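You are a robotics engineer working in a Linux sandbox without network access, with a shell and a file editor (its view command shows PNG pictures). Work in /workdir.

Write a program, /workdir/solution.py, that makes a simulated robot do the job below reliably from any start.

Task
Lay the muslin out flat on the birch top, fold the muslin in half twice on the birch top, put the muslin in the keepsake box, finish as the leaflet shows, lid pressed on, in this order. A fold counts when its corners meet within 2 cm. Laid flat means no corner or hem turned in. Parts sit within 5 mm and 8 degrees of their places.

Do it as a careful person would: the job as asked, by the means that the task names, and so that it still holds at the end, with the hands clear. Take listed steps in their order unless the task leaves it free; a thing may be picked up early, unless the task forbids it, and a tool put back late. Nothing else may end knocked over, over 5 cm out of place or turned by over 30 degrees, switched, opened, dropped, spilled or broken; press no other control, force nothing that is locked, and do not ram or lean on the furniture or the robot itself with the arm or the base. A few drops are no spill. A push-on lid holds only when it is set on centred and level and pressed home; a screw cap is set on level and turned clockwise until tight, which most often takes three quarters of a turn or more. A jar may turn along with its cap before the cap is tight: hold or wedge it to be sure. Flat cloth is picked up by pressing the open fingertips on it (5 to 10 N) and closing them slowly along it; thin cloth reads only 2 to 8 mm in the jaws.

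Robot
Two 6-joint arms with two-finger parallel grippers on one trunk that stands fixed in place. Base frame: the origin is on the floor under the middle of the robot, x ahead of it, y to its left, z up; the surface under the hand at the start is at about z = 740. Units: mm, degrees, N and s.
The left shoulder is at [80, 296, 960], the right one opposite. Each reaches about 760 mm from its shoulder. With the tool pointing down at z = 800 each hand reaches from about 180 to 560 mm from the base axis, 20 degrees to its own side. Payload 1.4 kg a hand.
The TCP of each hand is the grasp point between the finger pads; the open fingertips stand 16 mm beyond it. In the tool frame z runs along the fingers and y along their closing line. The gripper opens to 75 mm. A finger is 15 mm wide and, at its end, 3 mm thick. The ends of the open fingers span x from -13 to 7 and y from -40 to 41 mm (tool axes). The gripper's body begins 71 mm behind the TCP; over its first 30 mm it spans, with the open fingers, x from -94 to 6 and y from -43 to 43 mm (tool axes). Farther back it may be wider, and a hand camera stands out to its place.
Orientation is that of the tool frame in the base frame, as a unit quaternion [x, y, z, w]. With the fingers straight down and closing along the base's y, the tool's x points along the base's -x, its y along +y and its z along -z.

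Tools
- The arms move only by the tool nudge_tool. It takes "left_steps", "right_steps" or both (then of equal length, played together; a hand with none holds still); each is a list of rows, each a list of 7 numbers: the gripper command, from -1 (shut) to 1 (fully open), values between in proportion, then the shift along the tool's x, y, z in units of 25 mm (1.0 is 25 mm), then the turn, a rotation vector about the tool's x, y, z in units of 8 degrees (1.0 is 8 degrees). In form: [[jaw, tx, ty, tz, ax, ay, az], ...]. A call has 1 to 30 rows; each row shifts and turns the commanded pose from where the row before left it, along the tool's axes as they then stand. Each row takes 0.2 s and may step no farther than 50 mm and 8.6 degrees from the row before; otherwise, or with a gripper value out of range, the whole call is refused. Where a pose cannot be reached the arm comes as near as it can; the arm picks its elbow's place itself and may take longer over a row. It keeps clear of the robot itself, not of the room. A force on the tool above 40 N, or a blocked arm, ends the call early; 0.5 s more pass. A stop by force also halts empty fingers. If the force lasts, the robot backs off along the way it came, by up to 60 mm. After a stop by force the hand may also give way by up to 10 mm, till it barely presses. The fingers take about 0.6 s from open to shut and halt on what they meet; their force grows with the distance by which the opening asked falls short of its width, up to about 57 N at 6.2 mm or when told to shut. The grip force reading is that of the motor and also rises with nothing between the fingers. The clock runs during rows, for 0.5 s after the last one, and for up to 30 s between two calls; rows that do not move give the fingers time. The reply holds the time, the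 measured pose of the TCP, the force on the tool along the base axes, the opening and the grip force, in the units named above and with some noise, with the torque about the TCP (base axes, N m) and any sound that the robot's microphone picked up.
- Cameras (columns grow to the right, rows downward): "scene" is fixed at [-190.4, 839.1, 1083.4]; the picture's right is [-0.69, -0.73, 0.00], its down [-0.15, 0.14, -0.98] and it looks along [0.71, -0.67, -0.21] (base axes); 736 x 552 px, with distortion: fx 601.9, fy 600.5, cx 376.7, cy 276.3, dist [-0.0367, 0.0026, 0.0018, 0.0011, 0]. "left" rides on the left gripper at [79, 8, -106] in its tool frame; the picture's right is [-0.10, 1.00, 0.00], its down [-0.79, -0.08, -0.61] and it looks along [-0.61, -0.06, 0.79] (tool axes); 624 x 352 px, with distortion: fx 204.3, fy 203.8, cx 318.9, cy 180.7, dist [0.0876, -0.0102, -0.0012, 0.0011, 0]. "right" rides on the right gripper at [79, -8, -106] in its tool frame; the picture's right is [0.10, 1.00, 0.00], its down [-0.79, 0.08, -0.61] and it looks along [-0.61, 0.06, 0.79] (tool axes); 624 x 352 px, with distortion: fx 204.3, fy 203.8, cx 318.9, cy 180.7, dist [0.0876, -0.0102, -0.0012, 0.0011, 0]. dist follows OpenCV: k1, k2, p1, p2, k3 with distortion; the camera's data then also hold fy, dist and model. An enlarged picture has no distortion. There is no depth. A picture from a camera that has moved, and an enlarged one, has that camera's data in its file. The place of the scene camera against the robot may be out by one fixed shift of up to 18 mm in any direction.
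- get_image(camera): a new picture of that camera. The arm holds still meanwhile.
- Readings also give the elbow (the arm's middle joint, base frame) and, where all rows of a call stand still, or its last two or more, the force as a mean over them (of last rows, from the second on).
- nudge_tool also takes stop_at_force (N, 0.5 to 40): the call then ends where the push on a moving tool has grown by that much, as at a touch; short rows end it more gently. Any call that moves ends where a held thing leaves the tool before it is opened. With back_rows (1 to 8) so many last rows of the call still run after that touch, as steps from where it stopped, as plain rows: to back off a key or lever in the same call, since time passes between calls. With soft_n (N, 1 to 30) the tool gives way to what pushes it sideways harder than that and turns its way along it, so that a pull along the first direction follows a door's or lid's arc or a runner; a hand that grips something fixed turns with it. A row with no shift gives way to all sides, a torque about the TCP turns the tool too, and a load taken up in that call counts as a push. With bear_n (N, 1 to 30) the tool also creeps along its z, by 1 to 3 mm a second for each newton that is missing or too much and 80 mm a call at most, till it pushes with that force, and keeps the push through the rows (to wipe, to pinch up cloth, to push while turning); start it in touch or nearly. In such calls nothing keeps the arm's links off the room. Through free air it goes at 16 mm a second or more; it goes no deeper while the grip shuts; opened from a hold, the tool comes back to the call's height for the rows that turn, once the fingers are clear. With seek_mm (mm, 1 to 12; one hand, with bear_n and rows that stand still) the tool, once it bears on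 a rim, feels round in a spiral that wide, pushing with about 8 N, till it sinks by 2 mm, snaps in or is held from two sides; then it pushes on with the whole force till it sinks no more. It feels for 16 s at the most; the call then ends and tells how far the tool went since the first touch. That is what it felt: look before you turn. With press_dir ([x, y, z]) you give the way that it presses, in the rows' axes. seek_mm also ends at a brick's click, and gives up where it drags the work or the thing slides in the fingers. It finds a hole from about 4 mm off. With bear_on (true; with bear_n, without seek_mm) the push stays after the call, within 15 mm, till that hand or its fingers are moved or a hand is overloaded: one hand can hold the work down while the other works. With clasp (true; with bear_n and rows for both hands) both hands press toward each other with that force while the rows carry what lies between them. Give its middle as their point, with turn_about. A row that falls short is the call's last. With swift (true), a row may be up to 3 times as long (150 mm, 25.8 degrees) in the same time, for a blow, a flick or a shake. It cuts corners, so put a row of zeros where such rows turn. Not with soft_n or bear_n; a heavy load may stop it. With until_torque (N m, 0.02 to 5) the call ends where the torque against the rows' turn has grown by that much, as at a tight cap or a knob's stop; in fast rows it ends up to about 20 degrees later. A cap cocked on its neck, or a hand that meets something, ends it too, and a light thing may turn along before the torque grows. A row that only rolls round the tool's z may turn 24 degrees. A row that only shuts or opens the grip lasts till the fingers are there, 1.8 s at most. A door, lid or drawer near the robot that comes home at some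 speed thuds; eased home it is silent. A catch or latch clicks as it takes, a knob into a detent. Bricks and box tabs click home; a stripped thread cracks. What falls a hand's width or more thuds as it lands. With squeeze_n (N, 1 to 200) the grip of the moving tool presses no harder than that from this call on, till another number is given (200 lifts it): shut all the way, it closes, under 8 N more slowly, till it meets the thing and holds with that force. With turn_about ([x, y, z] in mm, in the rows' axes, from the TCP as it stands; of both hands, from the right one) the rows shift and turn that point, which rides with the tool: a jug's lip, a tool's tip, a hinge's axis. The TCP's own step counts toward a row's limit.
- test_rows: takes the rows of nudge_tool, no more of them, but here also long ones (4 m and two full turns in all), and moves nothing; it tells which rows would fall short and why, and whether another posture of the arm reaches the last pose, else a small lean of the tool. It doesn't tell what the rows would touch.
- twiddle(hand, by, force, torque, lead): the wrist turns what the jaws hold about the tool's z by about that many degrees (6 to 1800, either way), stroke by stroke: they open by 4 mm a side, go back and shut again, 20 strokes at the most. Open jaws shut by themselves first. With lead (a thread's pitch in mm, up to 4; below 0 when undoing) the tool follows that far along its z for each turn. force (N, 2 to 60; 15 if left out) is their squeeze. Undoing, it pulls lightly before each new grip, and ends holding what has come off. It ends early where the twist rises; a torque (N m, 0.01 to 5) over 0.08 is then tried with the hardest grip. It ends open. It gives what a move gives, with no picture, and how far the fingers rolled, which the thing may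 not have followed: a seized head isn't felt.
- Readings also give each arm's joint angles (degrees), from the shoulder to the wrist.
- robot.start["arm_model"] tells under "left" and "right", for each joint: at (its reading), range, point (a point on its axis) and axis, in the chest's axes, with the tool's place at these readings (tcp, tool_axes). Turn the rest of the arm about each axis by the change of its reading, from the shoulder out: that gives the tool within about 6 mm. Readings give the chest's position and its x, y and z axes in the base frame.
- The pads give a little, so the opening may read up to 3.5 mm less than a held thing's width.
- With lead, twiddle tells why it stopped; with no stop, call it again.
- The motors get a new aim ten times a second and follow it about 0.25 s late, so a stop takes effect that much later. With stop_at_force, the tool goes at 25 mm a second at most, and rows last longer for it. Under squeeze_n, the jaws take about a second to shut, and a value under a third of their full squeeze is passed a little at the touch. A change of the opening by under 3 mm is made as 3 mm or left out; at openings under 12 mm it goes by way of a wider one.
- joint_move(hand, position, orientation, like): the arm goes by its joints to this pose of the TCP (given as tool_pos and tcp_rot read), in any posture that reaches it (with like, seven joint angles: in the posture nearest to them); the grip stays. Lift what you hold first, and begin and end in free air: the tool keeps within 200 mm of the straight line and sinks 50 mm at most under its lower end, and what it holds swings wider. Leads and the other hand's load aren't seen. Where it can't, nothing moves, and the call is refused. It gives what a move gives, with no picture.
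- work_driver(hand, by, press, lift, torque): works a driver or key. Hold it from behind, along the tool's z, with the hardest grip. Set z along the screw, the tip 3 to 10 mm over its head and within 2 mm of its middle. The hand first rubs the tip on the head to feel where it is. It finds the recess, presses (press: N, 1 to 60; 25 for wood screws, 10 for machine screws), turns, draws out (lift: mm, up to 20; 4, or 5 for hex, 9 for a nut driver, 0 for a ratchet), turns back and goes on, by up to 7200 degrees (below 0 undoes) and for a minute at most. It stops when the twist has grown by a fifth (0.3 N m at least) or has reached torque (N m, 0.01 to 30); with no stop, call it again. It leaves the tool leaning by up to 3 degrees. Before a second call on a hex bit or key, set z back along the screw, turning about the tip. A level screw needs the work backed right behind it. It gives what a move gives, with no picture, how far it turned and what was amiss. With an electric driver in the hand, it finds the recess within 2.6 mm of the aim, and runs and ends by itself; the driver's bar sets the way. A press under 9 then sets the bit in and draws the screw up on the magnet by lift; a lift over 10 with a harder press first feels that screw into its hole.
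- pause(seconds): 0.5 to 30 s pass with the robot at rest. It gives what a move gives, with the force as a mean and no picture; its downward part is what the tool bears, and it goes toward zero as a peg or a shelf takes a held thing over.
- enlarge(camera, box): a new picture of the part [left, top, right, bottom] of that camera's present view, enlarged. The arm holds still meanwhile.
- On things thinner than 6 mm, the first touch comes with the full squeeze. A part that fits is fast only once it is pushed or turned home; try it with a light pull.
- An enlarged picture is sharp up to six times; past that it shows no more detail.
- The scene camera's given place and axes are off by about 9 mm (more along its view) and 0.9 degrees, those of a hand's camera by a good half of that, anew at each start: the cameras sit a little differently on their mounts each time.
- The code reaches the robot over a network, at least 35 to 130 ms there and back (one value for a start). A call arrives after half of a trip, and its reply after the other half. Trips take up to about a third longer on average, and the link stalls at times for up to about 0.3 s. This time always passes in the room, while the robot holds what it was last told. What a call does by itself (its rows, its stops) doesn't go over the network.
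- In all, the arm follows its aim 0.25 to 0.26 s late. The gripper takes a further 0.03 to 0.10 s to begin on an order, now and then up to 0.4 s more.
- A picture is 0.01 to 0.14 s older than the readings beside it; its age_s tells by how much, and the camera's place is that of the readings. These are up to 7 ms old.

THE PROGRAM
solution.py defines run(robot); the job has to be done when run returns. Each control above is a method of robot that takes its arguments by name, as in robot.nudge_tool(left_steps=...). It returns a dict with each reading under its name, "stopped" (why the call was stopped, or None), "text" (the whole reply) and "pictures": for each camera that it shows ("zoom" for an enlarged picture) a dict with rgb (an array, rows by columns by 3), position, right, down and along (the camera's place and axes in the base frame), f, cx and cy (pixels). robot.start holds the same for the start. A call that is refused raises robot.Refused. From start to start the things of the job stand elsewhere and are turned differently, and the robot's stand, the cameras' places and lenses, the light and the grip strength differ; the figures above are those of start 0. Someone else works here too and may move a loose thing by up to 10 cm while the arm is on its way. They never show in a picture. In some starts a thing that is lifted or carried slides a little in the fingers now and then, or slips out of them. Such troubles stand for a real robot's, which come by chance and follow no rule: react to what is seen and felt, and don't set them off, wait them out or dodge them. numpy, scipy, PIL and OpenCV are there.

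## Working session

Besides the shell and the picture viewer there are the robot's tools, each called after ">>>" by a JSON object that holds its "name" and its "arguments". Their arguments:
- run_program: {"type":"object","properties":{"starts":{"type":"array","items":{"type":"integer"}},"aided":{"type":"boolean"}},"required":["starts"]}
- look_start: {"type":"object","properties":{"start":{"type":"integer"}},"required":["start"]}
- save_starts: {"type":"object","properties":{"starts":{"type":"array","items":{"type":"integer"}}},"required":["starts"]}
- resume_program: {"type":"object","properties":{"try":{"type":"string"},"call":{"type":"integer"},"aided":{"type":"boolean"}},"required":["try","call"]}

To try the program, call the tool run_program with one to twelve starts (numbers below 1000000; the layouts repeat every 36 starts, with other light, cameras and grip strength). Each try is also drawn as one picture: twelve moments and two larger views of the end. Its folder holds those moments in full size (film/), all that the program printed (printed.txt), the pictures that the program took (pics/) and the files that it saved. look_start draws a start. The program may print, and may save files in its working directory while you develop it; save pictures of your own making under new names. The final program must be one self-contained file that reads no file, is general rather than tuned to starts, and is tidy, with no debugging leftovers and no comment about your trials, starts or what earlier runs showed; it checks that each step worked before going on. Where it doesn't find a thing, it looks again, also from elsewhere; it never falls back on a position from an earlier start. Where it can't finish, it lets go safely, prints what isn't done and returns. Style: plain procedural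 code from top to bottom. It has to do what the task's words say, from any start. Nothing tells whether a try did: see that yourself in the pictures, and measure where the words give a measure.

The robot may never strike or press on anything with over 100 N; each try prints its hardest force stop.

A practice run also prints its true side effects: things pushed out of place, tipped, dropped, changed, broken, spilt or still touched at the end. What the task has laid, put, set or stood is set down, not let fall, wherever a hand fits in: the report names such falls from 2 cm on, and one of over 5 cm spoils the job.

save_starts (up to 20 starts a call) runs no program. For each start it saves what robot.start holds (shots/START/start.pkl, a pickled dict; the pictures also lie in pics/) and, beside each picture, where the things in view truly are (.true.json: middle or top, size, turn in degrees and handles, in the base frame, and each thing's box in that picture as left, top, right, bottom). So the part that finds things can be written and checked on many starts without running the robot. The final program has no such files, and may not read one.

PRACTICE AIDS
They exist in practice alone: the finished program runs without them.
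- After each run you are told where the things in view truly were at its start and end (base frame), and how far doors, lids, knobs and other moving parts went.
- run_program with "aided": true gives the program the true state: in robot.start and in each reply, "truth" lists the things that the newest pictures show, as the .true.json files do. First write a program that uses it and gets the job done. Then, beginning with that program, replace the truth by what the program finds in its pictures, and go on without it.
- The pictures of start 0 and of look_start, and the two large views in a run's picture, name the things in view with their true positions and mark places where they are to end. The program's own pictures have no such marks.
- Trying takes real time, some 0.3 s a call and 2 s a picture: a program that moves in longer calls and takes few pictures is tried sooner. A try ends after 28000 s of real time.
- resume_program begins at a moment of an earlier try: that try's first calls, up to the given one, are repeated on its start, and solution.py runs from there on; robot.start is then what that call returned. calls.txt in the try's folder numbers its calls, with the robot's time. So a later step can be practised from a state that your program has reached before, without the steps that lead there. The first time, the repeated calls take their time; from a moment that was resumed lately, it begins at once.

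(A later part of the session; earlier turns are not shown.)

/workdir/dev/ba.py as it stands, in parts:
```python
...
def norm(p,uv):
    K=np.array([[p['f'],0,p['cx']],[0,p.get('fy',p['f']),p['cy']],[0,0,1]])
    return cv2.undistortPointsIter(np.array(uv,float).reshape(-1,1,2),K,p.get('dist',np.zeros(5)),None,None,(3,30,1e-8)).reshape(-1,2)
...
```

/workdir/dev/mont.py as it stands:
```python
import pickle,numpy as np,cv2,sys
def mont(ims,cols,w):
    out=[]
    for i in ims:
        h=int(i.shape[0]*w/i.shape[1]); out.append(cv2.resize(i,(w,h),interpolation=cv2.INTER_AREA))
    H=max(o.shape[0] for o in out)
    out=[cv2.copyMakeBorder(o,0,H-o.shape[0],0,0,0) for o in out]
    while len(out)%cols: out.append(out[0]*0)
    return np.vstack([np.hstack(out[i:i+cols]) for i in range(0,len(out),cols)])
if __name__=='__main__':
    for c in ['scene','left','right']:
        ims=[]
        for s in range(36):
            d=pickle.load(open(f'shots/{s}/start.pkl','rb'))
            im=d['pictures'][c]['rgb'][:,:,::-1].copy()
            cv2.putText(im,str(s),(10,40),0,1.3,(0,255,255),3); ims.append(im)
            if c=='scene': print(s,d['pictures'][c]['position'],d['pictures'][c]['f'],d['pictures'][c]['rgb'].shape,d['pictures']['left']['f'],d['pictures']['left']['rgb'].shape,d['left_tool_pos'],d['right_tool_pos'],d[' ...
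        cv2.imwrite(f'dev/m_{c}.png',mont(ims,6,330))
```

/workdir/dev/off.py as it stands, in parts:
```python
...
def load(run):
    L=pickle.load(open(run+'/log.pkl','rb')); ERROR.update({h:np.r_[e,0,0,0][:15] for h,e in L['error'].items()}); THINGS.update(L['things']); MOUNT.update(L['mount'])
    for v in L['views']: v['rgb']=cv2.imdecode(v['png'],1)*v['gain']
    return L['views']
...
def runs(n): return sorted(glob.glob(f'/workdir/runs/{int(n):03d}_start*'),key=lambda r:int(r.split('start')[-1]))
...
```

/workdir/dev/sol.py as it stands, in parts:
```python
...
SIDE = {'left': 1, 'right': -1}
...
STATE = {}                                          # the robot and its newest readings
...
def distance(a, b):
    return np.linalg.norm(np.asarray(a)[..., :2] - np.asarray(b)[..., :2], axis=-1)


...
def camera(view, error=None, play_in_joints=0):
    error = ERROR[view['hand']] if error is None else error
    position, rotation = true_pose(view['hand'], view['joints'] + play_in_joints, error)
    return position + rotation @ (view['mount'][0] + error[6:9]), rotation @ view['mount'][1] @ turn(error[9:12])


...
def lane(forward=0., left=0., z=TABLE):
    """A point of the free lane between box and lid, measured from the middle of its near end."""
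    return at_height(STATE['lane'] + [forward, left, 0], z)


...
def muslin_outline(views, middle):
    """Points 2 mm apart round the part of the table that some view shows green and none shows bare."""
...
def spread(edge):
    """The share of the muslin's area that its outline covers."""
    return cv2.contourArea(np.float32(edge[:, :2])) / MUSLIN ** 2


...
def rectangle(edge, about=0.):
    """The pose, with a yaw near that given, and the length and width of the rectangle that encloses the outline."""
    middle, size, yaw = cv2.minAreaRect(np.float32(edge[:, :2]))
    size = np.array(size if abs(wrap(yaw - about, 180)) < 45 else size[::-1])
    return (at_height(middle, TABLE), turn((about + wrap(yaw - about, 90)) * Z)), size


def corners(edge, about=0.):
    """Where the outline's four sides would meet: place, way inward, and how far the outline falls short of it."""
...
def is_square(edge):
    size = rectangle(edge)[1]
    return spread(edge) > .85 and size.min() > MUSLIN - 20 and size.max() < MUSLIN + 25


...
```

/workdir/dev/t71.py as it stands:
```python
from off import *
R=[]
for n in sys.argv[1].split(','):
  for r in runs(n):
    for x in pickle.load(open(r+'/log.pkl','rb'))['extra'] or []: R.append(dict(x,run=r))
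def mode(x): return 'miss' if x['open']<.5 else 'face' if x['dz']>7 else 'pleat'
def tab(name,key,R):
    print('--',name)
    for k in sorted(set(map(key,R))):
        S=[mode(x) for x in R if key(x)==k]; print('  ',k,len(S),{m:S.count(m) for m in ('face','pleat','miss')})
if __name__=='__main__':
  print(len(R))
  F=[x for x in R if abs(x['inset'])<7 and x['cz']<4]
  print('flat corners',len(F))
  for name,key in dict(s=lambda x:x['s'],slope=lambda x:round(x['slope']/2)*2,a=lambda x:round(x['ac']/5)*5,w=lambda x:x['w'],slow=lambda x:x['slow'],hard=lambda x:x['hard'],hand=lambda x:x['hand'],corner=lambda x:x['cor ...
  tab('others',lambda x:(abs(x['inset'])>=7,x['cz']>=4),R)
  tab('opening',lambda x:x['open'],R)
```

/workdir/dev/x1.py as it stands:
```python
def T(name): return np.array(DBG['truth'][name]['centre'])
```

```bash
cd /workdir/dev; cat t65.py; ls ../runs | sed 's/_start.*//' | sort | uniq -c | tail -60 | awk '{printf "%s:%s ", $2, $1}'; echo; python3 t65.py 075 121 2>&1 | head -60
```

```text
from off import *
import re
ims=[]
for n in sys.argv[1].split(','):
  for r in runs(n):
    L=open(r+'/out.txt').read().split('\n'); V=load(r); O=[v for v in V if 'see_muslin' in v['tag']]
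    k=-1; last=None
    for l in L:
        if ' look ' in l and 'muslin' in l: k=int(l.split('look ')[1].split()[0])
        if 'fold_once -> True' in l and 2*k+3<len(O):
            out=[]; row=[]
            for j in (k,k+1):
                views=O[2*j:2*j+2]; m=views[1]['truth']['muslin']; C=np.array(m['own_corners'],float); edge=muslin_outline(views,np.array(m['centre']))
                pose,size=rectangle(edge); loc=(C-pose[0])@pose[1]
                if j==k:
                    order=sorted(range(4),key=lambda i:(loc[i,1]<0,loc[i,0]>0))
                    out.append(' '.join('%d:(%3d,%3d,%2d)'%(i,size[0]/2-abs(loc[i,0]),size[1]/2-abs(loc[i,1]),loc[i,2]) for i in order))
                else: out.append(' '.join('(%3d,%3d,%2d)'%(loc[i,0]+size[0]/2,size[1]/2-abs(loc[i,1]),loc[i,2]) for i in order)+' size %d %d'%tuple(size)+'  e %2d %2d'%(np.linalg.norm(C[order[0]]-C[order[1]]),np.linalg.norm(C[order[2]]-C[order[3]])))
            print(r[-11:].ljust(12),*out,sep=' | ')
064:1 065:1 066:1 067:1 068:4 069:2 070:1 071:8 072:8 073:6 074:10 075:10 076:1 077:1 078:1 079:1 080:1 081:1 082:1 083:1 084:1 085:1 086:1 087:1 088:1 089:1 090:1 091:1 092:1 093:1 094:1 095:1 096:1 097:1 098:1 099:1 100:1 101:1 102:1 103:1 104:1 105:1 106:1 107:1 108:1 109:1 110:1 111:1 112:1 113:1 114:12 115:1 116:1 117:1 118:1 119:1 120:1 121:12 122:12 123:12 
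/075_start1  | 3:(  0,  6, 1) 0:( -1,  3, 1) 2:(  9,  0, 9) 1:(  2,  1, 1) | (134,  5, 1) (139,  6, 1) (129,  0, 3) (136,  4, 1) size 138 281  e  5  8
/075_start1  | 3:(  0,  6, 1) 0:( -1,  5, 1) 2:( 15, -1, 8) 1:(  2,  1, 1) | (132,  9, 5) (138,  5, 6) (121, -1, 1) (136,  4, 1) size 139 281  e  7 16
/075_start2  | 3:(  1,  3, 1) 0:(  1,  5, 3) 2:(  9,  9, 1) 1:(  1,  1, 2) | (129,  6, 5) (133,  5, 7) (114,  1, 3) (130,  1, 2) size 135 279  e  4 16
/075_start2  | 0:( -2,  3, 1) 1:(  1, 11, 9) 3:(  0,  0, 1) 2:(  1, 12, 2) | (132,  0, 1) (137, 13,10) (136,  2, 5) (132,  4, 5) size 139 278  e 16  4
/075_start2  | 3:(  2, 26, 1) 0:( -2,  1, 1) 2:(  0, -1, 8) 1:(  7, 13, 4) | (128, 19, 4) (134,  1, 2) (114, -1, 1) (131, 18, 4) size 136 283  e 19 26
/075_start3  | 0:(  4,  0,13) 3:(  4,  7, 9) 1:( 14,  3,14) 2:(  4,  4, 9) | (131,  1, 1) (132, 10,10) (127,  2, 1) (130,  2,10) size 135 278  e 12  9
/075_start3  | 0:(  9,  1,16) 3:(  1, 14, 1) 1:(  8,  3,16) 2:(  2,  1, 7) | (106,  1, 1) (136, 25, 1) (108, 10, 1) (118, -2, 7) size 132 286  e 37 16
/075_start3  | 3:(  3,  5, 1) 2:(  0,  7, 6) 0:(  4,  5, 2) 1:(  7,  2, 3) | (109,  0, 1) (150, 14, 6) (131, 11, 1) (132, -1, 4) size 148 280  e 43 13
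/075_start4  | 1:(  6, 12,10) 0:(  0,  8, 5) 2:(  3,  6, 9) 3:(  6,  5,17) | (132, 10, 1) (132,  6,12) (124,  0, 1) (128,  9,21) size 137 278  e 11 22
/075_start4  | 3:(  0,  7, 1) 0:( 11,  0, 1) 2:(  9,  4,13) 1:( 15,  7, 1) | (113,  1, 6) (122,  7, 1) (123, 13, 4) (130,  4, 1) size 136 283  e 11 11
/075_start4  | 1:(  1,  7, 6) 0:(  5,  6,11) 2:(  9,  2,11) 3:(  6,  3,14) | (129,  8, 1) (135, 14,18) (123,  4, 1) (128,  5,18) size 138 279  e 19 17
/075_start7  | 3:( -1,  5, 1) 0:(  0,  3, 5) 2:(  9,  3, 1) 1:( 14,  9, 1) | (125,  5,13) (133,  8,18) (127,  5, 4) (128, 12, 5) size 137 280  e  9  7
/075_start9  | 3:( 10, 12,15) 0:(  2,  6,10) 2:(  1,  4, 8) 1:(  8,  9,11) | (119, 16, 0) (134,  7,19) (128,  1, 9) (127, 11,19) size 138 280  e 25 14
/075_start9  | 3:( 13,  9, 7) 0:(  2,  2, 6) 2:(  9, -1,11) 1:(  5, 13, 5) | (105,  8, 1) (133,  2, 5) (102,  0, 1) (132, 14, 4) size 135 280  e 28 32
/075_start9  | 0:(  0,  2, 4) 1:(  4, 13, 3) 3:(  9,  8,18) 2:( 16, 15, 8) | (118,  2, 1) (128, 14, 3) (103, 19, 1) (124, 23,12) size 134 284  e 15 24
075_start17  | 3:(  7,  0,11) 0:( -1,  9, 2) 2:( 17,  6,14) 1:(  1, -2, 1) | (132,  1, 1) (137,  8, 5) (136,  5, 1) (134, -2, 1) size 136 281  e  9  8
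075_start17  | 2:(  1,  4, 6) 1:(  6,  5,11) 3:(  2, 11, 1) 0:(  2,  0, 4) | (121,  2, 1) (132, 11,11) (121, 13, 7) (131,  0, 5) size 135 284  e 17 17
075_start17  | 0:(  6,  3,21) 3:(  9,  8, 1) 1:(  3,  3, 4) 2:(  7,  0, 7) | (129, -1, 1) (132, 14, 4) (128,  3, 4) (126,  0,13) size 138 276  e 16 10
075_start35  | 0:(  1,  0, 1) 3:(  0,  3, 1) 1:(  5,  5,14) 2:(  2,  0, 4) | (130,  3, 4) (133,  2, 5) (126,  2, 1) (132,  1, 4) size 137 280  e  3  6
075_start35  | 3:( 20,  5,13) 2:(  5,  6, 2) 0:( -2,  1, 1) 1:( 12, 15,16) | (116, 24, 1) (119,  0, 6) (131,  1, 9) (126, 27,17) size 137 285  e 24 27
075_start35  | 2:(  1,  0, 4) 3:( 12, 12, 1) 1:(  3, 15, 1) 0:(  7,  3,13) | (131,  2, 6) (116, 19, 4) (129, 14,13) (118,  1,14) size 134 286  e 22 17
```

```bash
cd /workdir; cat src/p2_see.py | sed -n 1,140p; cat dev/off.py; cat dev/vl3.py; cat dev/st3.py
```

```text
# ---------------------------------------------------------------- pictures

BALANCE = {}                                        # colour gains that give the wood one hue in both cameras
MOUNT = {}                                          # each camera's given pose in its tool's axes


def balance_colours(hand, rgb):
    pixels = cv2.blur(rgb.astype(np.float32), (3, 3)).reshape(-1, 3) + 4
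    red, blue = np.log(pixels[:, 0] / pixels[:, 1]), np.log(pixels[:, 2] / pixels[:, 1])
    warm = (pixels[:, 0] > 70) & (red > .1) & (blue < -.2)
    warm &= blue < np.median(blue[warm])
    gains = np.exp([.17 - np.median(red[warm]), 0, -.33 - np.median(blue[warm])])
    BALANCE[hand] = (gains / np.median(pixels[warm, 1])).astype(np.float32)


def as_view(hand, shot):
    position, rotation = reading(hand)
    axes = np.array([shot['right'], shot['down'], shot['along']]).T
    return {'hand': hand, 'rgb': shot['rgb'] * BALANCE[hand], 'joints': joints(hand, reading(hand)),
            'mount': (rotation.T @ (shot['position'] - position), rotation.T @ axes),
            'focal': np.array([shot['f'], shot.get('fy', shot['f'])]), 'centre': np.array([shot['cx'], shot['cy']]),
            'dist': np.array(shot.get('dist', np.zeros(5)), float)}


def picture(hand):
    return as_view(hand, STATE['robot'].get_image(camera=hand)['pictures'][hand])


def camera(view, error=None, play_in_joints=0):
    error = ERROR[view['hand']] if error is None else error
    position, rotation = true_pose(view['hand'], view['joints'] + play_in_joints, error)
    return position + rotation @ (view['mount'][0] + error[6:9]), rotation @ view['mount'][1] @ turn(error[9:12])


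def project(view, points, eye=None):
    """Where points show in the picture; far outside it for those that the lens does not take in."""
    position, rotation = eye or camera(view)
    local = (points - position) @ rotation
    u, v = np.moveaxis(local[..., :2] / np.maximum(local[..., 2:], 1e-3), -1, 0)
    k1, k2, p1, p2, k3 = view['dist']
    r = np.minimum(u * u + v * v, 6)
    gain = 1 + r * (k1 + r * (k2 + r * k3))
    bent = [u * gain + 2 * p1 * u * v + p2 * (r + 2 * u * u), v * gain + p1 * (r + 2 * v * v) + 2 * p2 * u * v]
    return np.stack(bent, -1) * view['focal'] + view['centre']


def sample(image, pixels, outside=0.):
    return map_coordinates(image, [pixels[..., 1], pixels[..., 0]], order=1, cval=outside, output=float)


def colour(view, name):
    """A map of the picture that is positive where it shows that colour."""
    if name not in view:
        r, g, b = np.moveaxis(cv2.GaussianBlur(view['rgb'], (0, 0), .7) + .03, -1, 0)
        red, blue = np.log(r / g), np.log(b / g)
        view[name] = {
            'dark': lambda: .36 - np.maximum(np.maximum(r, g), b),
            'blue': lambda: np.minimum(blue - red - .12, blue + .02),
            'green': lambda: np.minimum(-red - .04, .04 - blue),
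            'red': lambda: red - blue / 2 - .62,
            'pink': lambda: np.minimum(red - .28, blue + .08),
            'wood': lambda: np.minimum(np.minimum(red - .03, .4 - red), -blue - .14),
            'white': lambda: .16 - np.hypot(red - .01, blue + .05),
            'grey': lambda: .2 - np.hypot(red + .05, blue - .02),
        }[name]()
        if name != 'dark':
            view[name] = np.minimum(view[name], .1 - colour(view, 'dark'))
    return view[name]


def ground(middle, size, z, step):
    """A level grid of points about middle; its rows go along x and its columns along y."""
    spans = [middle[i] + np.arange(-size[i] / 2, size[i] / 2 + step / 2, step) for i in range(2)]
    xs, ys = np.meshgrid(*spans, indexing='ij')
    return np.dstack([xs, ys, np.full_like(xs, z)])


# ---------------------------------------------------------------- fitting shapes to outlines

def cuboid(size, spacing=6.):
    """Points on a cuboid's edges, each with the edge's direction and the normals of its two faces."""
    low, high = np.array([[-size[0] / 2, -size[1] / 2, 0], [size[0] / 2, size[1] / 2, size[2]]])
    axes, edges = np.eye(3), []
    for along, a, b in ((0, 1, 2), (1, 0, 2), (2, 0, 1)):
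        for sign_a, sign_b in ((-1, -1), (-1, 1), (1, -1), (1, 1)):
            corner = np.where(axes[a] * sign_a + axes[b] * sign_b > 0, high, low)
            for run in np.arange(spacing / 2, size[along] - 1, spacing):
                edges.append([corner + axes[along] * run, axes[along], axes[a] * sign_a, axes[b] * sign_b])
    return np.array(edges)


def top_edges(edges):
    """Those edges of an upright shape that run round its top, made to count from every side."""
    top = edges[edges[:, 3, 2] + edges[:, 2, 2] > .5]
    return np.stack([top[:, 0], top[:, 1], 0 * top[:, 1] + Z, (top[:, 2] + top[:, 3] - Z) / 10 - Z], 1)


SIZE = {'box': (208, 208, 70), 'lid': (216, 216, 20), 'tray': (56, 199, 20), 'tin': (41, 41, 25), 'brick': (45, 25, 24)}
SYMMETRY = {'box': 90, 'lid': 90, 'tray': 180, 'tin': 15, 'brick': 180}
COLOUR = {'box': 'blue', 'lid': 'blue', 'tray': 'white', 'tin': 'grey', 'brick': 'red'}
EDGES = {'box': cuboid(SIZE['box']), 'lid': cuboid(SIZE['lid']), 'brick': cuboid((44, 24, 23.5), 2.),
         'tray': top_edges(cuboid(SIZE['tray'], 3.)),
         'tin': top_edges(np.array([[20.1 * heading(a) + 25 * Z, heading(a + 90), heading(a), Z] for a in range(0, 360, 6)]))}
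CONTRASTS = {                                       # other colours, and a mix of channels that falls toward them
    'blue': [(('wood', 'white'), (-1, 0, 1))],
    'white': [(('wood', 'white'), (0, 0, 1)), (('blue', 'green'), (1, 0, 0))],
    'grey': [(('wood',), (-1, 0, 1)), (('white', 'blue', 'green'), (1, 0, 0))],
    'red': [(('wood', 'white', 'blue', 'green'), (1, -1, 0))]}


def outline(view, edges, pose, eye):
    """Those edge points that bound the shape in this view: the points, their pixels and outward normals."""
    points = placed(edges[:, 0], pose)
    along, face_a, face_b = (edges[:, i] @ pose[1].T for i in (1, 2, 3))
    pixels = project(view, points, eye)
    keep = np.sum((eye[0] - points) * face_a, 1) * np.sum((eye[0] - points) * face_b, 1) < 0
    keep &= np.all((pixels > 4) & (pixels < np.array(view['rgb'].shape[1::-1]) - 5), 1)
    points, pixels = points[keep], pixels[keep]
    normals = (project(view, points + along[keep], eye) - pixels)[:, ::-1] * [1, -1]
    outward = project(view, points + (face_a + face_b)[keep], eye) - pixels
    normals *= (np.sign(np.sum(normals * outward, 1)) / np.linalg.norm(normals, axis=1))[:, None]
    return edges[keep, 0], pixels, normals


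def borders(view, expected, inner, outer, weights, reach):
    """Moves each outline point along its normal to where the inner colour meets an outer one."""
    points, pixels, normals = expected
    offsets = np.arange(-reach - 2.5, reach + 2.6, .5)
    line = pixels[:, None] + offsets[:, None] * normals[:, None]
    level = sample(view['rgb'] @ np.float32(weights), line)
    fall = level[:, 3:-7] - level[:, 7:-3]
    beyond = np.max([sample(colour(view, name), line) for name in outer], 0)
    valid = (sample(colour(view, inner), line)[:, :-10] > 0) & (beyond[:, 10:] > 0) & (fall > .05)
    offsets, rows = offsets[5:-5], np.arange(len(points))[:, None]
    best = np.argmax(fall * valid * (1 - .4 * abs(offsets) / reach), 1)[:, None]
    near = np.clip(best + np.arange(-2, 3), 0, len(offsets) - 1)
    share = np.maximum(fall[rows, near] - fall[rows, best] / 2, 1e-9)
    found = pixels + normals * (np.sum(offsets[near] * share, 1) / share.sum(1))[:, None]
import sys,pickle,json,glob; sys.path.insert(0,'/workdir/dev')
import sol
from sol import *
from mont import mont
np.set_printoptions(precision=1,suppress=True,linewidth=220)
def truth(s):
    T={}
    for c in ['scene','left','right']:
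        for t in json.load(open(f'/workdir/shots/{s%36}/pics/000_{c}.true.json'))['things']: T.setdefault(t['name'],t)
    return T
def load(run):
    L=pickle.load(open(run+'/log.pkl','rb')); ERROR.update({h:np.r_[e,0,0,0][:15] for h,e in L['error'].items()}); THINGS.update(L['things']); MOUNT.update(L['mount'])
    for v in L['views']: v['rgb']=cv2.imdecode(v['png'],1)*v['gain']
    return L['views']
def bgr(v): return np.clip(v['rgb'][:,:,::-1]*135,0,255).astype(np.uint8).copy()
def top(v,mid=(440,50),size=(400,400),z=743,step=1):
    u=project(v,ground(mid,size,z,step)).astype(np.float32); return cv2.remap(bgr(v),u[...,0],u[...,1],cv2.INTER_LINEAR)[::-1,::-1].copy()
def label(im,t): cv2.putText(im,str(t),(4,16),0,.55,(0,255,255),2); return im
def runs(n): return sorted(glob.glob(f'/workdir/runs/{int(n):03d}_start*'),key=lambda r:int(r.split('start')[-1]))
def sno(r): return int(r.split('start')[-1])
def load10(r):
    V=load(r); e,t=pickle.load(open(r+'/cal.pkl','rb')); ERROR.update(e); THINGS.update(t); return V
from off import *
# vl3.py RUN s:a:b,s:a:b N   sequence of looks, with the pinch places
import re
ims=[]; N=int(sys.argv[3])
for sk in sys.argv[2].split(','):
    s,A,B=map(int,sk.split(':')); r=f'../runs/{int(sys.argv[1]):03d}_start{s}'; V=load(r); O=[v for v in V if 'see_muslin' in v['tag']]
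    STATE.update(pickle.load(open(r+'/log.pkl','rb'))['state']); mid=lane(170); P={}; n=-1
    for l in open(r+'/out.txt'):
        if ' look ' in l and 'muslin' in l: n=int(l.split('look ')[1].split()[0])
        if '  pinch ' in l: P[n]=('True' in l,[[float(x) for x in m] for m in re.findall(r'array\(\[ *(-?[\d.]+), *(-?[\d.]+), *[\d.]+\]\), (-?\d+)',l)])
    for k in range(A,min(B,len(O)//2)):
        m=O[2*k+1]['truth']['muslin']; a,b=(top(v,mid,(480,480),743) for v in O[2*k:2*k+2])
        im=np.where(((a.max(2)>70)&((np.arange(481)[None]<240)|(b.max(2)<70)))[...,None],a,b).copy(); im=np.clip((im.astype(float)-40)*1.3,0,255).astype(np.uint8)
        px=lambda p:(int(240-(p[1]-mid[1])),int(240-(p[0]-mid[0])))
        for j,c in enumerate(m['own_corners']): cv2.circle(im,px(c),4,(0,0,255),-1); cv2.putText(im,f'{j}',px(c),0,1,(0,0,255),2)
        ok,ps=P.get(k,(0,[]))
        for x,y,w in ps: cv2.line(im,px(np.array([x,y,0])+19*heading(w+90)),px(np.array([x,y,0])-19*heading(w+90)),(255,0,0) if ok else (255,0,255),4)
        cv2.putText(im,f"{s}.{k} {m.get('lies_open')}",(4,470),0,1.2,(0,255,255),3); ims.append(im)
cv2.imwrite("a.png",mont(ims,N,1380//N))
import re,sys,glob
for f in sorted([f for r in sys.argv[1].split(',') for f in glob.glob(f'/workdir/runs/{int(r):03d}_start*/out.txt')],key=lambda f:int(f.split('start')[-1].split('/')[0])):
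    s=f.split('start')[-1].split('/')[0]; o=[]
    for l in open(f):
        if '!!' in l: o.append('!'+('S' if 'left the' in l else 'F' if 'force' in l else 'R' if 'as far' in l or 'short' in l else '?'))
        elif ' look ' in l and 'muslin' in l: o.append(l.split('look ')[1].split()[0]+':'+l.split(') ')[-1].split()[0][1:])
        elif ' gaps ' in l: o.append('g'+l.split('gaps')[1].split('off')[0].replace('.','').replace('[ ','[').replace('  ',' ').strip().replace(' ',','))
        elif 'take_end' in l: o.append(('T' if 'True' in l else 't')+('n' if ' -1 ' in l else 'f')+''.join(c for c,w in (('<','left'),('>','right')) if w in l))
        elif 'smooth_corner' in l: o.append('S'+('n' if '(-1' in l else 'f')+('<' if 'left' in l else '>'))
        elif 'fold_' in l or 'stow_' in l: o.append('F' if 'True' in l else 'f')
        elif 'variant' in l: o.append('('+l.split('variant ')[1].strip()+')')
        elif '  pinch False' in l: o.append('x')
        elif '  side' in l: o.append('s'+l.split()[-1][:-2])
        elif 'shake_out ->' in l: o.append(('L' if 'True' in l else 'l')+('-' if '[-1' in l else ''))
        elif 'pull_corner ->' in l: o.append(('C' if '-> True' in l else 'c')+('h' if 'True]' in l else ''))
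        elif 'MEET' in l: o.append(l.split('MEET')[1].strip().replace('. ',' '))
        elif 'fetch' in l or 'FLAT' in l or 'Error' in l or 'fold_' in l: o.append(' '.join(l.split()[2:5]))
    print(s,' '.join(o))
```

```bash
cd /workdir/dev; cat > t75.py <<'E'
from off import *
rows=[]
for n in sys.argv[1].split(','):
  for r in runs(n):
    V=load(r); O=[v for v in V if 'see_muslin' in v['tag']]; STATE.update(pickle.load(open(r+'/log.pkl','rb'))['state'])
    for k in range(len(O)//2):
        views=O[2*k:2*k+2]; m=views[1]['truth']['muslin']; C=np.array(m['own_corners'],float)
        if m['lies_open']<.88: continue
        edge=muslin_outline(views,lane(120))
        if edge is None or not is_square(edge): continue
        try:
            found=corners(edge); single=[muslin_outline([v],lane(120)) for v in views]
        except Exception: continue
        pose,size=rectangle(edge)
        for (end,h),(p,inw,gap) in found.items():
            i=np.argmin(distance(C,p)); ax=pose[1]@np.diag([-end,-SIDE[h],1]); t=(C[i]-p)@ax
            E=[((e-p)@ax)[:,:2] for e in (edge,single[h=='right'],single[h=='left'])]
            E=[e[np.linalg.norm(e,axis=1)<90] for e in E]
            cams=[(camera(v)[0]-p)@ax for v in (views[h=='right'],views[h=='left'])]
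            rows.append(dict(r=r[-11:],k=k,end=end,h=h,i=i,t=t,gap=gap,E=E,cams=cams,open=m['lies_open'],area=spread(edge),size=size))
pickle.dump(rows,open('rows75.pkl','wb')); print(len(rows))
E
time python3 t75.py 121,122,123
cat > t76.py <<'E'
import pickle,numpy as np
np.set_printoptions(precision=1,suppress=True,linewidth=200)
R=pickle.load(open('rows75.pkl','rb'))
g=np.array([r['gap'] for r in R]); T=np.array([r['t'] for r in R]); d=np.linalg.norm(T[:,:2],axis=1); end=np.array([r['end'] for r in R])
for e in (-1,1):
  print('end',e, 'cams',np.mean([r['cams'] for r in R if r['end']==e],0))
  for a,b in ((-9,2),(2,4),(4,6),(6,8),(8,10),(10,13),(13,17),(17,25),(25,99)):
    s=(g>=a)&(g<b)&(end==e)
    if s.sum(): print(a,b,s.sum(),'d',np.percentile(d[s],[10,50,90]),'x',np.percentile(T[s,0],[10,50,90]),'y',np.percentile(T[s,1],[10,50,90]),'z',np.percentile(T[s,2],[10,50,90]))
E
python3 t76.py
```

```text
548
end -1 cams [[  85.8 -114.4  366.9]
 [  85.8  387.6  366.9]]
-9 2 54 d [ 1.9  4.3 13.9] x [-7.9 -2.2  6. ] y [-4.1  0.5  5.4] z [ 1.   3.  13.7]
2 4 48 d [0.8 3.1 9.8] x [-4.   0.2  3.7] y [-0.8  2.6  5.8] z [ 1.   1.5 14. ]
4 6 40 d [ 2.1  4.5 10.8] x [-2.5  2.   6.3] y [0.3 2.4 9.1] z [ 1.  1. 13.]
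6 8 46 d [ 4.1  7.1 10.8] x [-0.7  2.9  8.1] y [ 0.4  4.9 10.2] z [ 1.   5.5 14. ]
8 10 27 d [ 6.8 11.3 22.8] x [ 1.3  6.8 15.3] y [ 1.2  7.6 16.3] z [ 1.  9. 16.]
10 13 30 d [ 8.  13.6 20.2] x [ 2.7  9.6 13.5] y [ 3.4  9.  18.3] z [ 1.  12.  15.4]
13 17 16 d [14.6 18.8 26.7] x [ 6.8 14.8 20.4] y [ 2.  13.5 18.9] z [ 1.  8. 20.]
17 25 8 d [18.5 32.1 56.5] x [ 7.3 16.8 39.2] y [12.3 26.6 40.4] z [ 1.   7.5 19.3]
25 99 5 d [59.9 61.1 62.4] x [41.9 42.8 44.8] y [41.  44.2 44.7] z [1.  5.  5.6]
end 1 cams [[ 179.3 -115.2  366.9]
 [ 179.3  386.8  366.9]]
-9 2 45 d [1.  3.1 9. ] x [-4.2 -1.7  6.8] y [-3.3  0.4  2.1] z [1.  6.  9.6]
2 4 51 d [1.3 3.1 7.4] x [-2.3  0.8  5.4] y [-2.5  0.9  3.9] z [ 1.  4. 11.]
4 6 52 d [1.7 3.9 8.6] x [-3.   1.   5.7] y [-1.5  1.9  6. ] z [1. 2. 9.]
6 8 44 d [2.8 7.  9.7] x [-1.1  2.3  7.4] y [-0.9  4.4  8.6] z [ 1.   1.5 11.7]
8 10 28 d [ 4.2  8.3 15.3] x [ 0.5  4.4 13.3] y [-1.   3.9 12.9] z [1.  1.  9.6]
10 13 34 d [ 7.2 11.3 20.8] x [ 3.1  5.7 12.8] y [ 5.   9.6 15.9] z [ 1.   2.5 14.7]
13 17 12 d [ 9.9 20.9 26.3] x [ 3.3 13.1 17.5] y [ 5.5 13.6 19.5] z [ 1.   5.  13.6]
17 25 7 d [19.  27.7 38.6] x [14.2 19.8 32.7] y [12.2 18.4 20. ] z [ 8.8 17.  22. ]
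25 99 1 d [26.3 26.3 26.3] x [18.8 18.8 18.8] y [18.4 18.4 18.4] z [1. 1. 1.]
real	0m23.732s
user	0m22.773s
sys	0m1.097s
```

```bash
cd /workdir/dev; cat > t77.py <<'E'
import sys,glob,pickle,numpy as np
R=[]
for run in sys.argv[1:]:
    for f in sorted(glob.glob(f'/workdir/runs/{run}_start*/log.pkl')):
        L=pickle.load(open(f,'rb'))
        for k,r in enumerate(L.get('extra',[])):
            r['s']=f.split('start')[1].split('/')[0]; r['k']=k; R.append(r)
for end in (-1,1):
    print('held end',end,'trailing corners')
    o=[]
    for r in R:
        if r['end']==end and 'after' in r and 'before' in r:
            for h in ('left','right'):
                i=r['ids'][-end,h]; o.append((i,r['before'][i][2].tolist(),r['after'][i][2].tolist()))
    o.sort(key=lambda a:np.hypot(*a[1][:2]))
    print('; '.join('%d:%d,%d,%d>%d,%d,%d'%(i,*a,*b) for i,a,b in o))
E
python3 t77.py 123; python3 - <<'E'
import pickle,glob
L=pickle.load(open(sorted(glob.glob('/workdir/runs/122_start*/log.pkl'))[0],'rb')); print(L['extra'][:1])
E
cat t73.py | head -30
```

```text
held end -1 trailing corners
2:0,-1,6>2,-1,5; 0:-1,1,1>14,1,1; 3:-1,-2,1>3,1,1; 0:2,-1,1>3,0,1; 3:2,-2,1>5,-4,1; 2:2,2,9>3,1,8; 0:3,0,1>2,0,1; 0:3,0,2>4,0,2; 3:3,1,1>2,-2,1; 2:3,1,8>2,2,8; 2:3,2,9>2,2,9; 0:2,3,11>1,2,10; 0:2,3,7>2,8,6; 2:3,2,4>-1,5,3; 0:4,0,2>2,0,2; 2:4,2,10>3,2,9; 0:4,3,12>8,3,12; 2:5,-1,7>5,1,7; 1:2,5,1>34,0,1; 1:3,5,1>3,5,1; 1:3,5,1>4,3,1; 0:3,5,8>0,14,5; 0:-1,6,1>2,3,1; 2:1,6,2>3,2,3; 0:6,2,1>20,5,1; 0:5,4,12>4,5,13; 0:4,5,13>4,3,12; 3:0,7,8>2,5,7; 3:5,5,1>3,2,1; 3:1,7,2>-1,3,3; 3:0,8,9>0,7,8; 2:4,7,5>5,6,5; 3:1,8,9>-1,8,9; 3:-1,8,9>0,8,9; 1:4,7,1>6,2,1; 3:6,6,2>10,1,3; 0:8,3,12>6,3,12; 2:8,4,1>9,4,1; 0:1,9,1>0,2,1; 2:9,-2,5>1,6,2; 2:5,8,5>4,7,5; 1:1,10,1>-1,14,1; 1:3,10,16>28,13,1; 1:2,11,1>3,5,1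; 3:5,10,13>6,9,15; 3:3,11,12>7,9,18; 3:7,9,18>7,9,18; 1:11,4,1>30,0,1; 1:5,11,1>6,13,1; 1:6,11,1>25,16,9; 2:10,8,13>43,14,1; 1:10,8,12>8,10,13; 1:8,10,13>10,8,13; 1:10,8,13>14,6,13; 1:6,13,1>14,11,1; 1:10,11,13>10,8,12; 1:3,15,1>16,6,1; 2:12,12,2>5,8,5; 1:16,6,1>12,7,1; 1:6,16,9>6,22,9; 3:4,17,15>5,15,15; 1:12,17,1>19,15,1; 3:14,17,10>34,14,10; 0:17,16,22>18,17,22; 3:13,20,10>14,17,10; 1:19,15,1>17,16,1; 2:24,7,1>23,9,1; 0:20,16,22>17,16,22; 2:19,21,14>17,21,14; 2:17,23,14>19,21,14; 0:33,6,1>1,9,1; 0:80,28,1>2,-1,1
held end 1 trailing corners
3:2,0,8>5,5,1; 2:3,1,1>0,-1,6; 0:3,2,1>5,4,12; 2:-3,-2,1>-1,1,3; 0:-2,4,1>1,5,4; 0:4,4,14>-1,1,1; 0:3,5,1>2,3,7; 3:-1,6,1>1,7,2; 3:-6,-2,1>-1,-2,1; 3:-6,3,1>2,3,9; 3:-6,4,1>3,3,7; 2:-7,2,1>3,0,3; 2:-3,7,1>1,7,6; 0:-1,8,1>6,6,11; 2:-1,8,1>12,12,2; 3:-6,6,1>0,7,7; 0:-5,7,2>-1,6,1; 3:-5,7,3>1,1,1; 2:-1,9,2>10,8,13; 2:10,2,14>19,2,1; 1:1,11,16>1,10,1; 3:3,11,1>3,12,18; 0:-3,11,1>3,5,8; 2:9,8,13>8,4,1; 1:5,11,1>3,10,16; 2:12,2,1>5,2,13; 3:0,13,1>5,12,19; 1:11,7,1>10,11,13; 2:11,8,1>2,4,9; 1:13,7,14>2,5,1; 2:-6,14,2>2,7,17; 0:19,6,26>6,2,1; 3:3,22,2>11,24,13; 1:9,21,7>6,16,9; 1:10,21,1>5,8,1; 1:22,9,15>10,7,1; 1:25,3,13>11,4,1; 1:8,24,4>43,41,1; 3:9,26,1>1,9,5; 0:33,8,36>0,1,7; 0:36,12,1>-1,3,1; 0:38,1,14>4,2,1; 3:17,35,1>2,24,14; 1:29,26,18>4,11,15; 0:42,6,21>9,1,12; 0:43,3,18>3,0,2; 2:43,-6,10>7,-3,2; 2:44,2,1>4,4,2; 2:46,-3,7>6,1,12; 0:47,2,2>25,6,1; 0:47,7,15>33,6,1; 0:56,4,9>0,1,3; 3:55,16,2>3,7,1; 1:56,16,1>8,13,1; 1:56,21,1>6,11,1; 0:60,0,7>7,2,10; 2:61,8,2>3,2,4; 1:59,19,2>8,12,5; 1:59,19,1>5,11,1; 1:60,17,1>12,17,1; 3:62,14,23>5,10,13; 0:64,3,2>-1,9,1; 0:68,1,9>0,3,6; 1:67,14,2>8,8,1; 2:69,2,3>-3,1,8; 3:72,11,4>5,7,5; 1:71,25,3>10,13,1; 3:76,10,2>6,9,1; 3:86,13,2>1,6,5; 1:105,14,2>4,5,1
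[{'s': 0.0, 'a': 29.975020256803116, 'hand': 'left', 'w': 30.0, 'slow': True, 'hard': False, 'first': np.float64(0.14228967768062906), 'slope': np.float64(0.0470060818003806), 'corner': 0, 'cz': np.float64(1.0), 'again': False, 'inset': np.float64(55.10697932660807), 'at': np.float64(28.740541417873256), 'ac': np.float64(-26.36643790873481), 'side': np.float64(12.755638414030471), 'z': np.float64(0.595852243686636), 'pitch': np.float64(7.562823925090275), 'x': np.float64(531.2414047855611), 'n': 3, 'aimz': np.float64(-11.029706828593248), 'slope2': np.float64(-0.08835210242327837), 'moved': np.float64(0.012806850689599969), 'open': 1.9, 'dz': np.float64(-0.14898029141454572), 'din': np.float64(34.23312102707832), 'view': 37, 'lean': 45.0, 'span': np.float64(187.9988820127713), 'open2': 1.9, 'after': array([12.,  4., 14.]), 'area': 0.9737843923518507}]
from t71 import *
F=[x for x in R if x['cz']>=4]
for x in sorted(F,key=lambda x:(x['s'],x['ac'])):
    print('s %.0f'%x['s'],mode(x).ljust(5),x['hand'][0],'c',x['corner'],'w %d'%x['w'],'sl' if x['slow'] else 'fa','h' if x['hard'] else ' ','ac %2.0f side %2.0f cz %2.0f in %3.0f | dz %3.0f din %3.0f'%(x['ac'],x['side'],x['cz'],x['inset'],x['dz'],x['din']),'again' if x['again'] else '')
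print(np.percentile([x['first']-x['s'] for x in R],[2,10,50,90,98]),np.percentile([x['slope']-x['s'] for x in R],[2,10,50,90,98]),np.percentile([x['slope2']-x['s'] for x in R],[2,10,50,90,98]))
print(np.percentile([x['at']-x['a'] for x in R],[2,10,50,90,98]), np.percentile([x['z'] for x in R],[2,10,50,90,98]))
```

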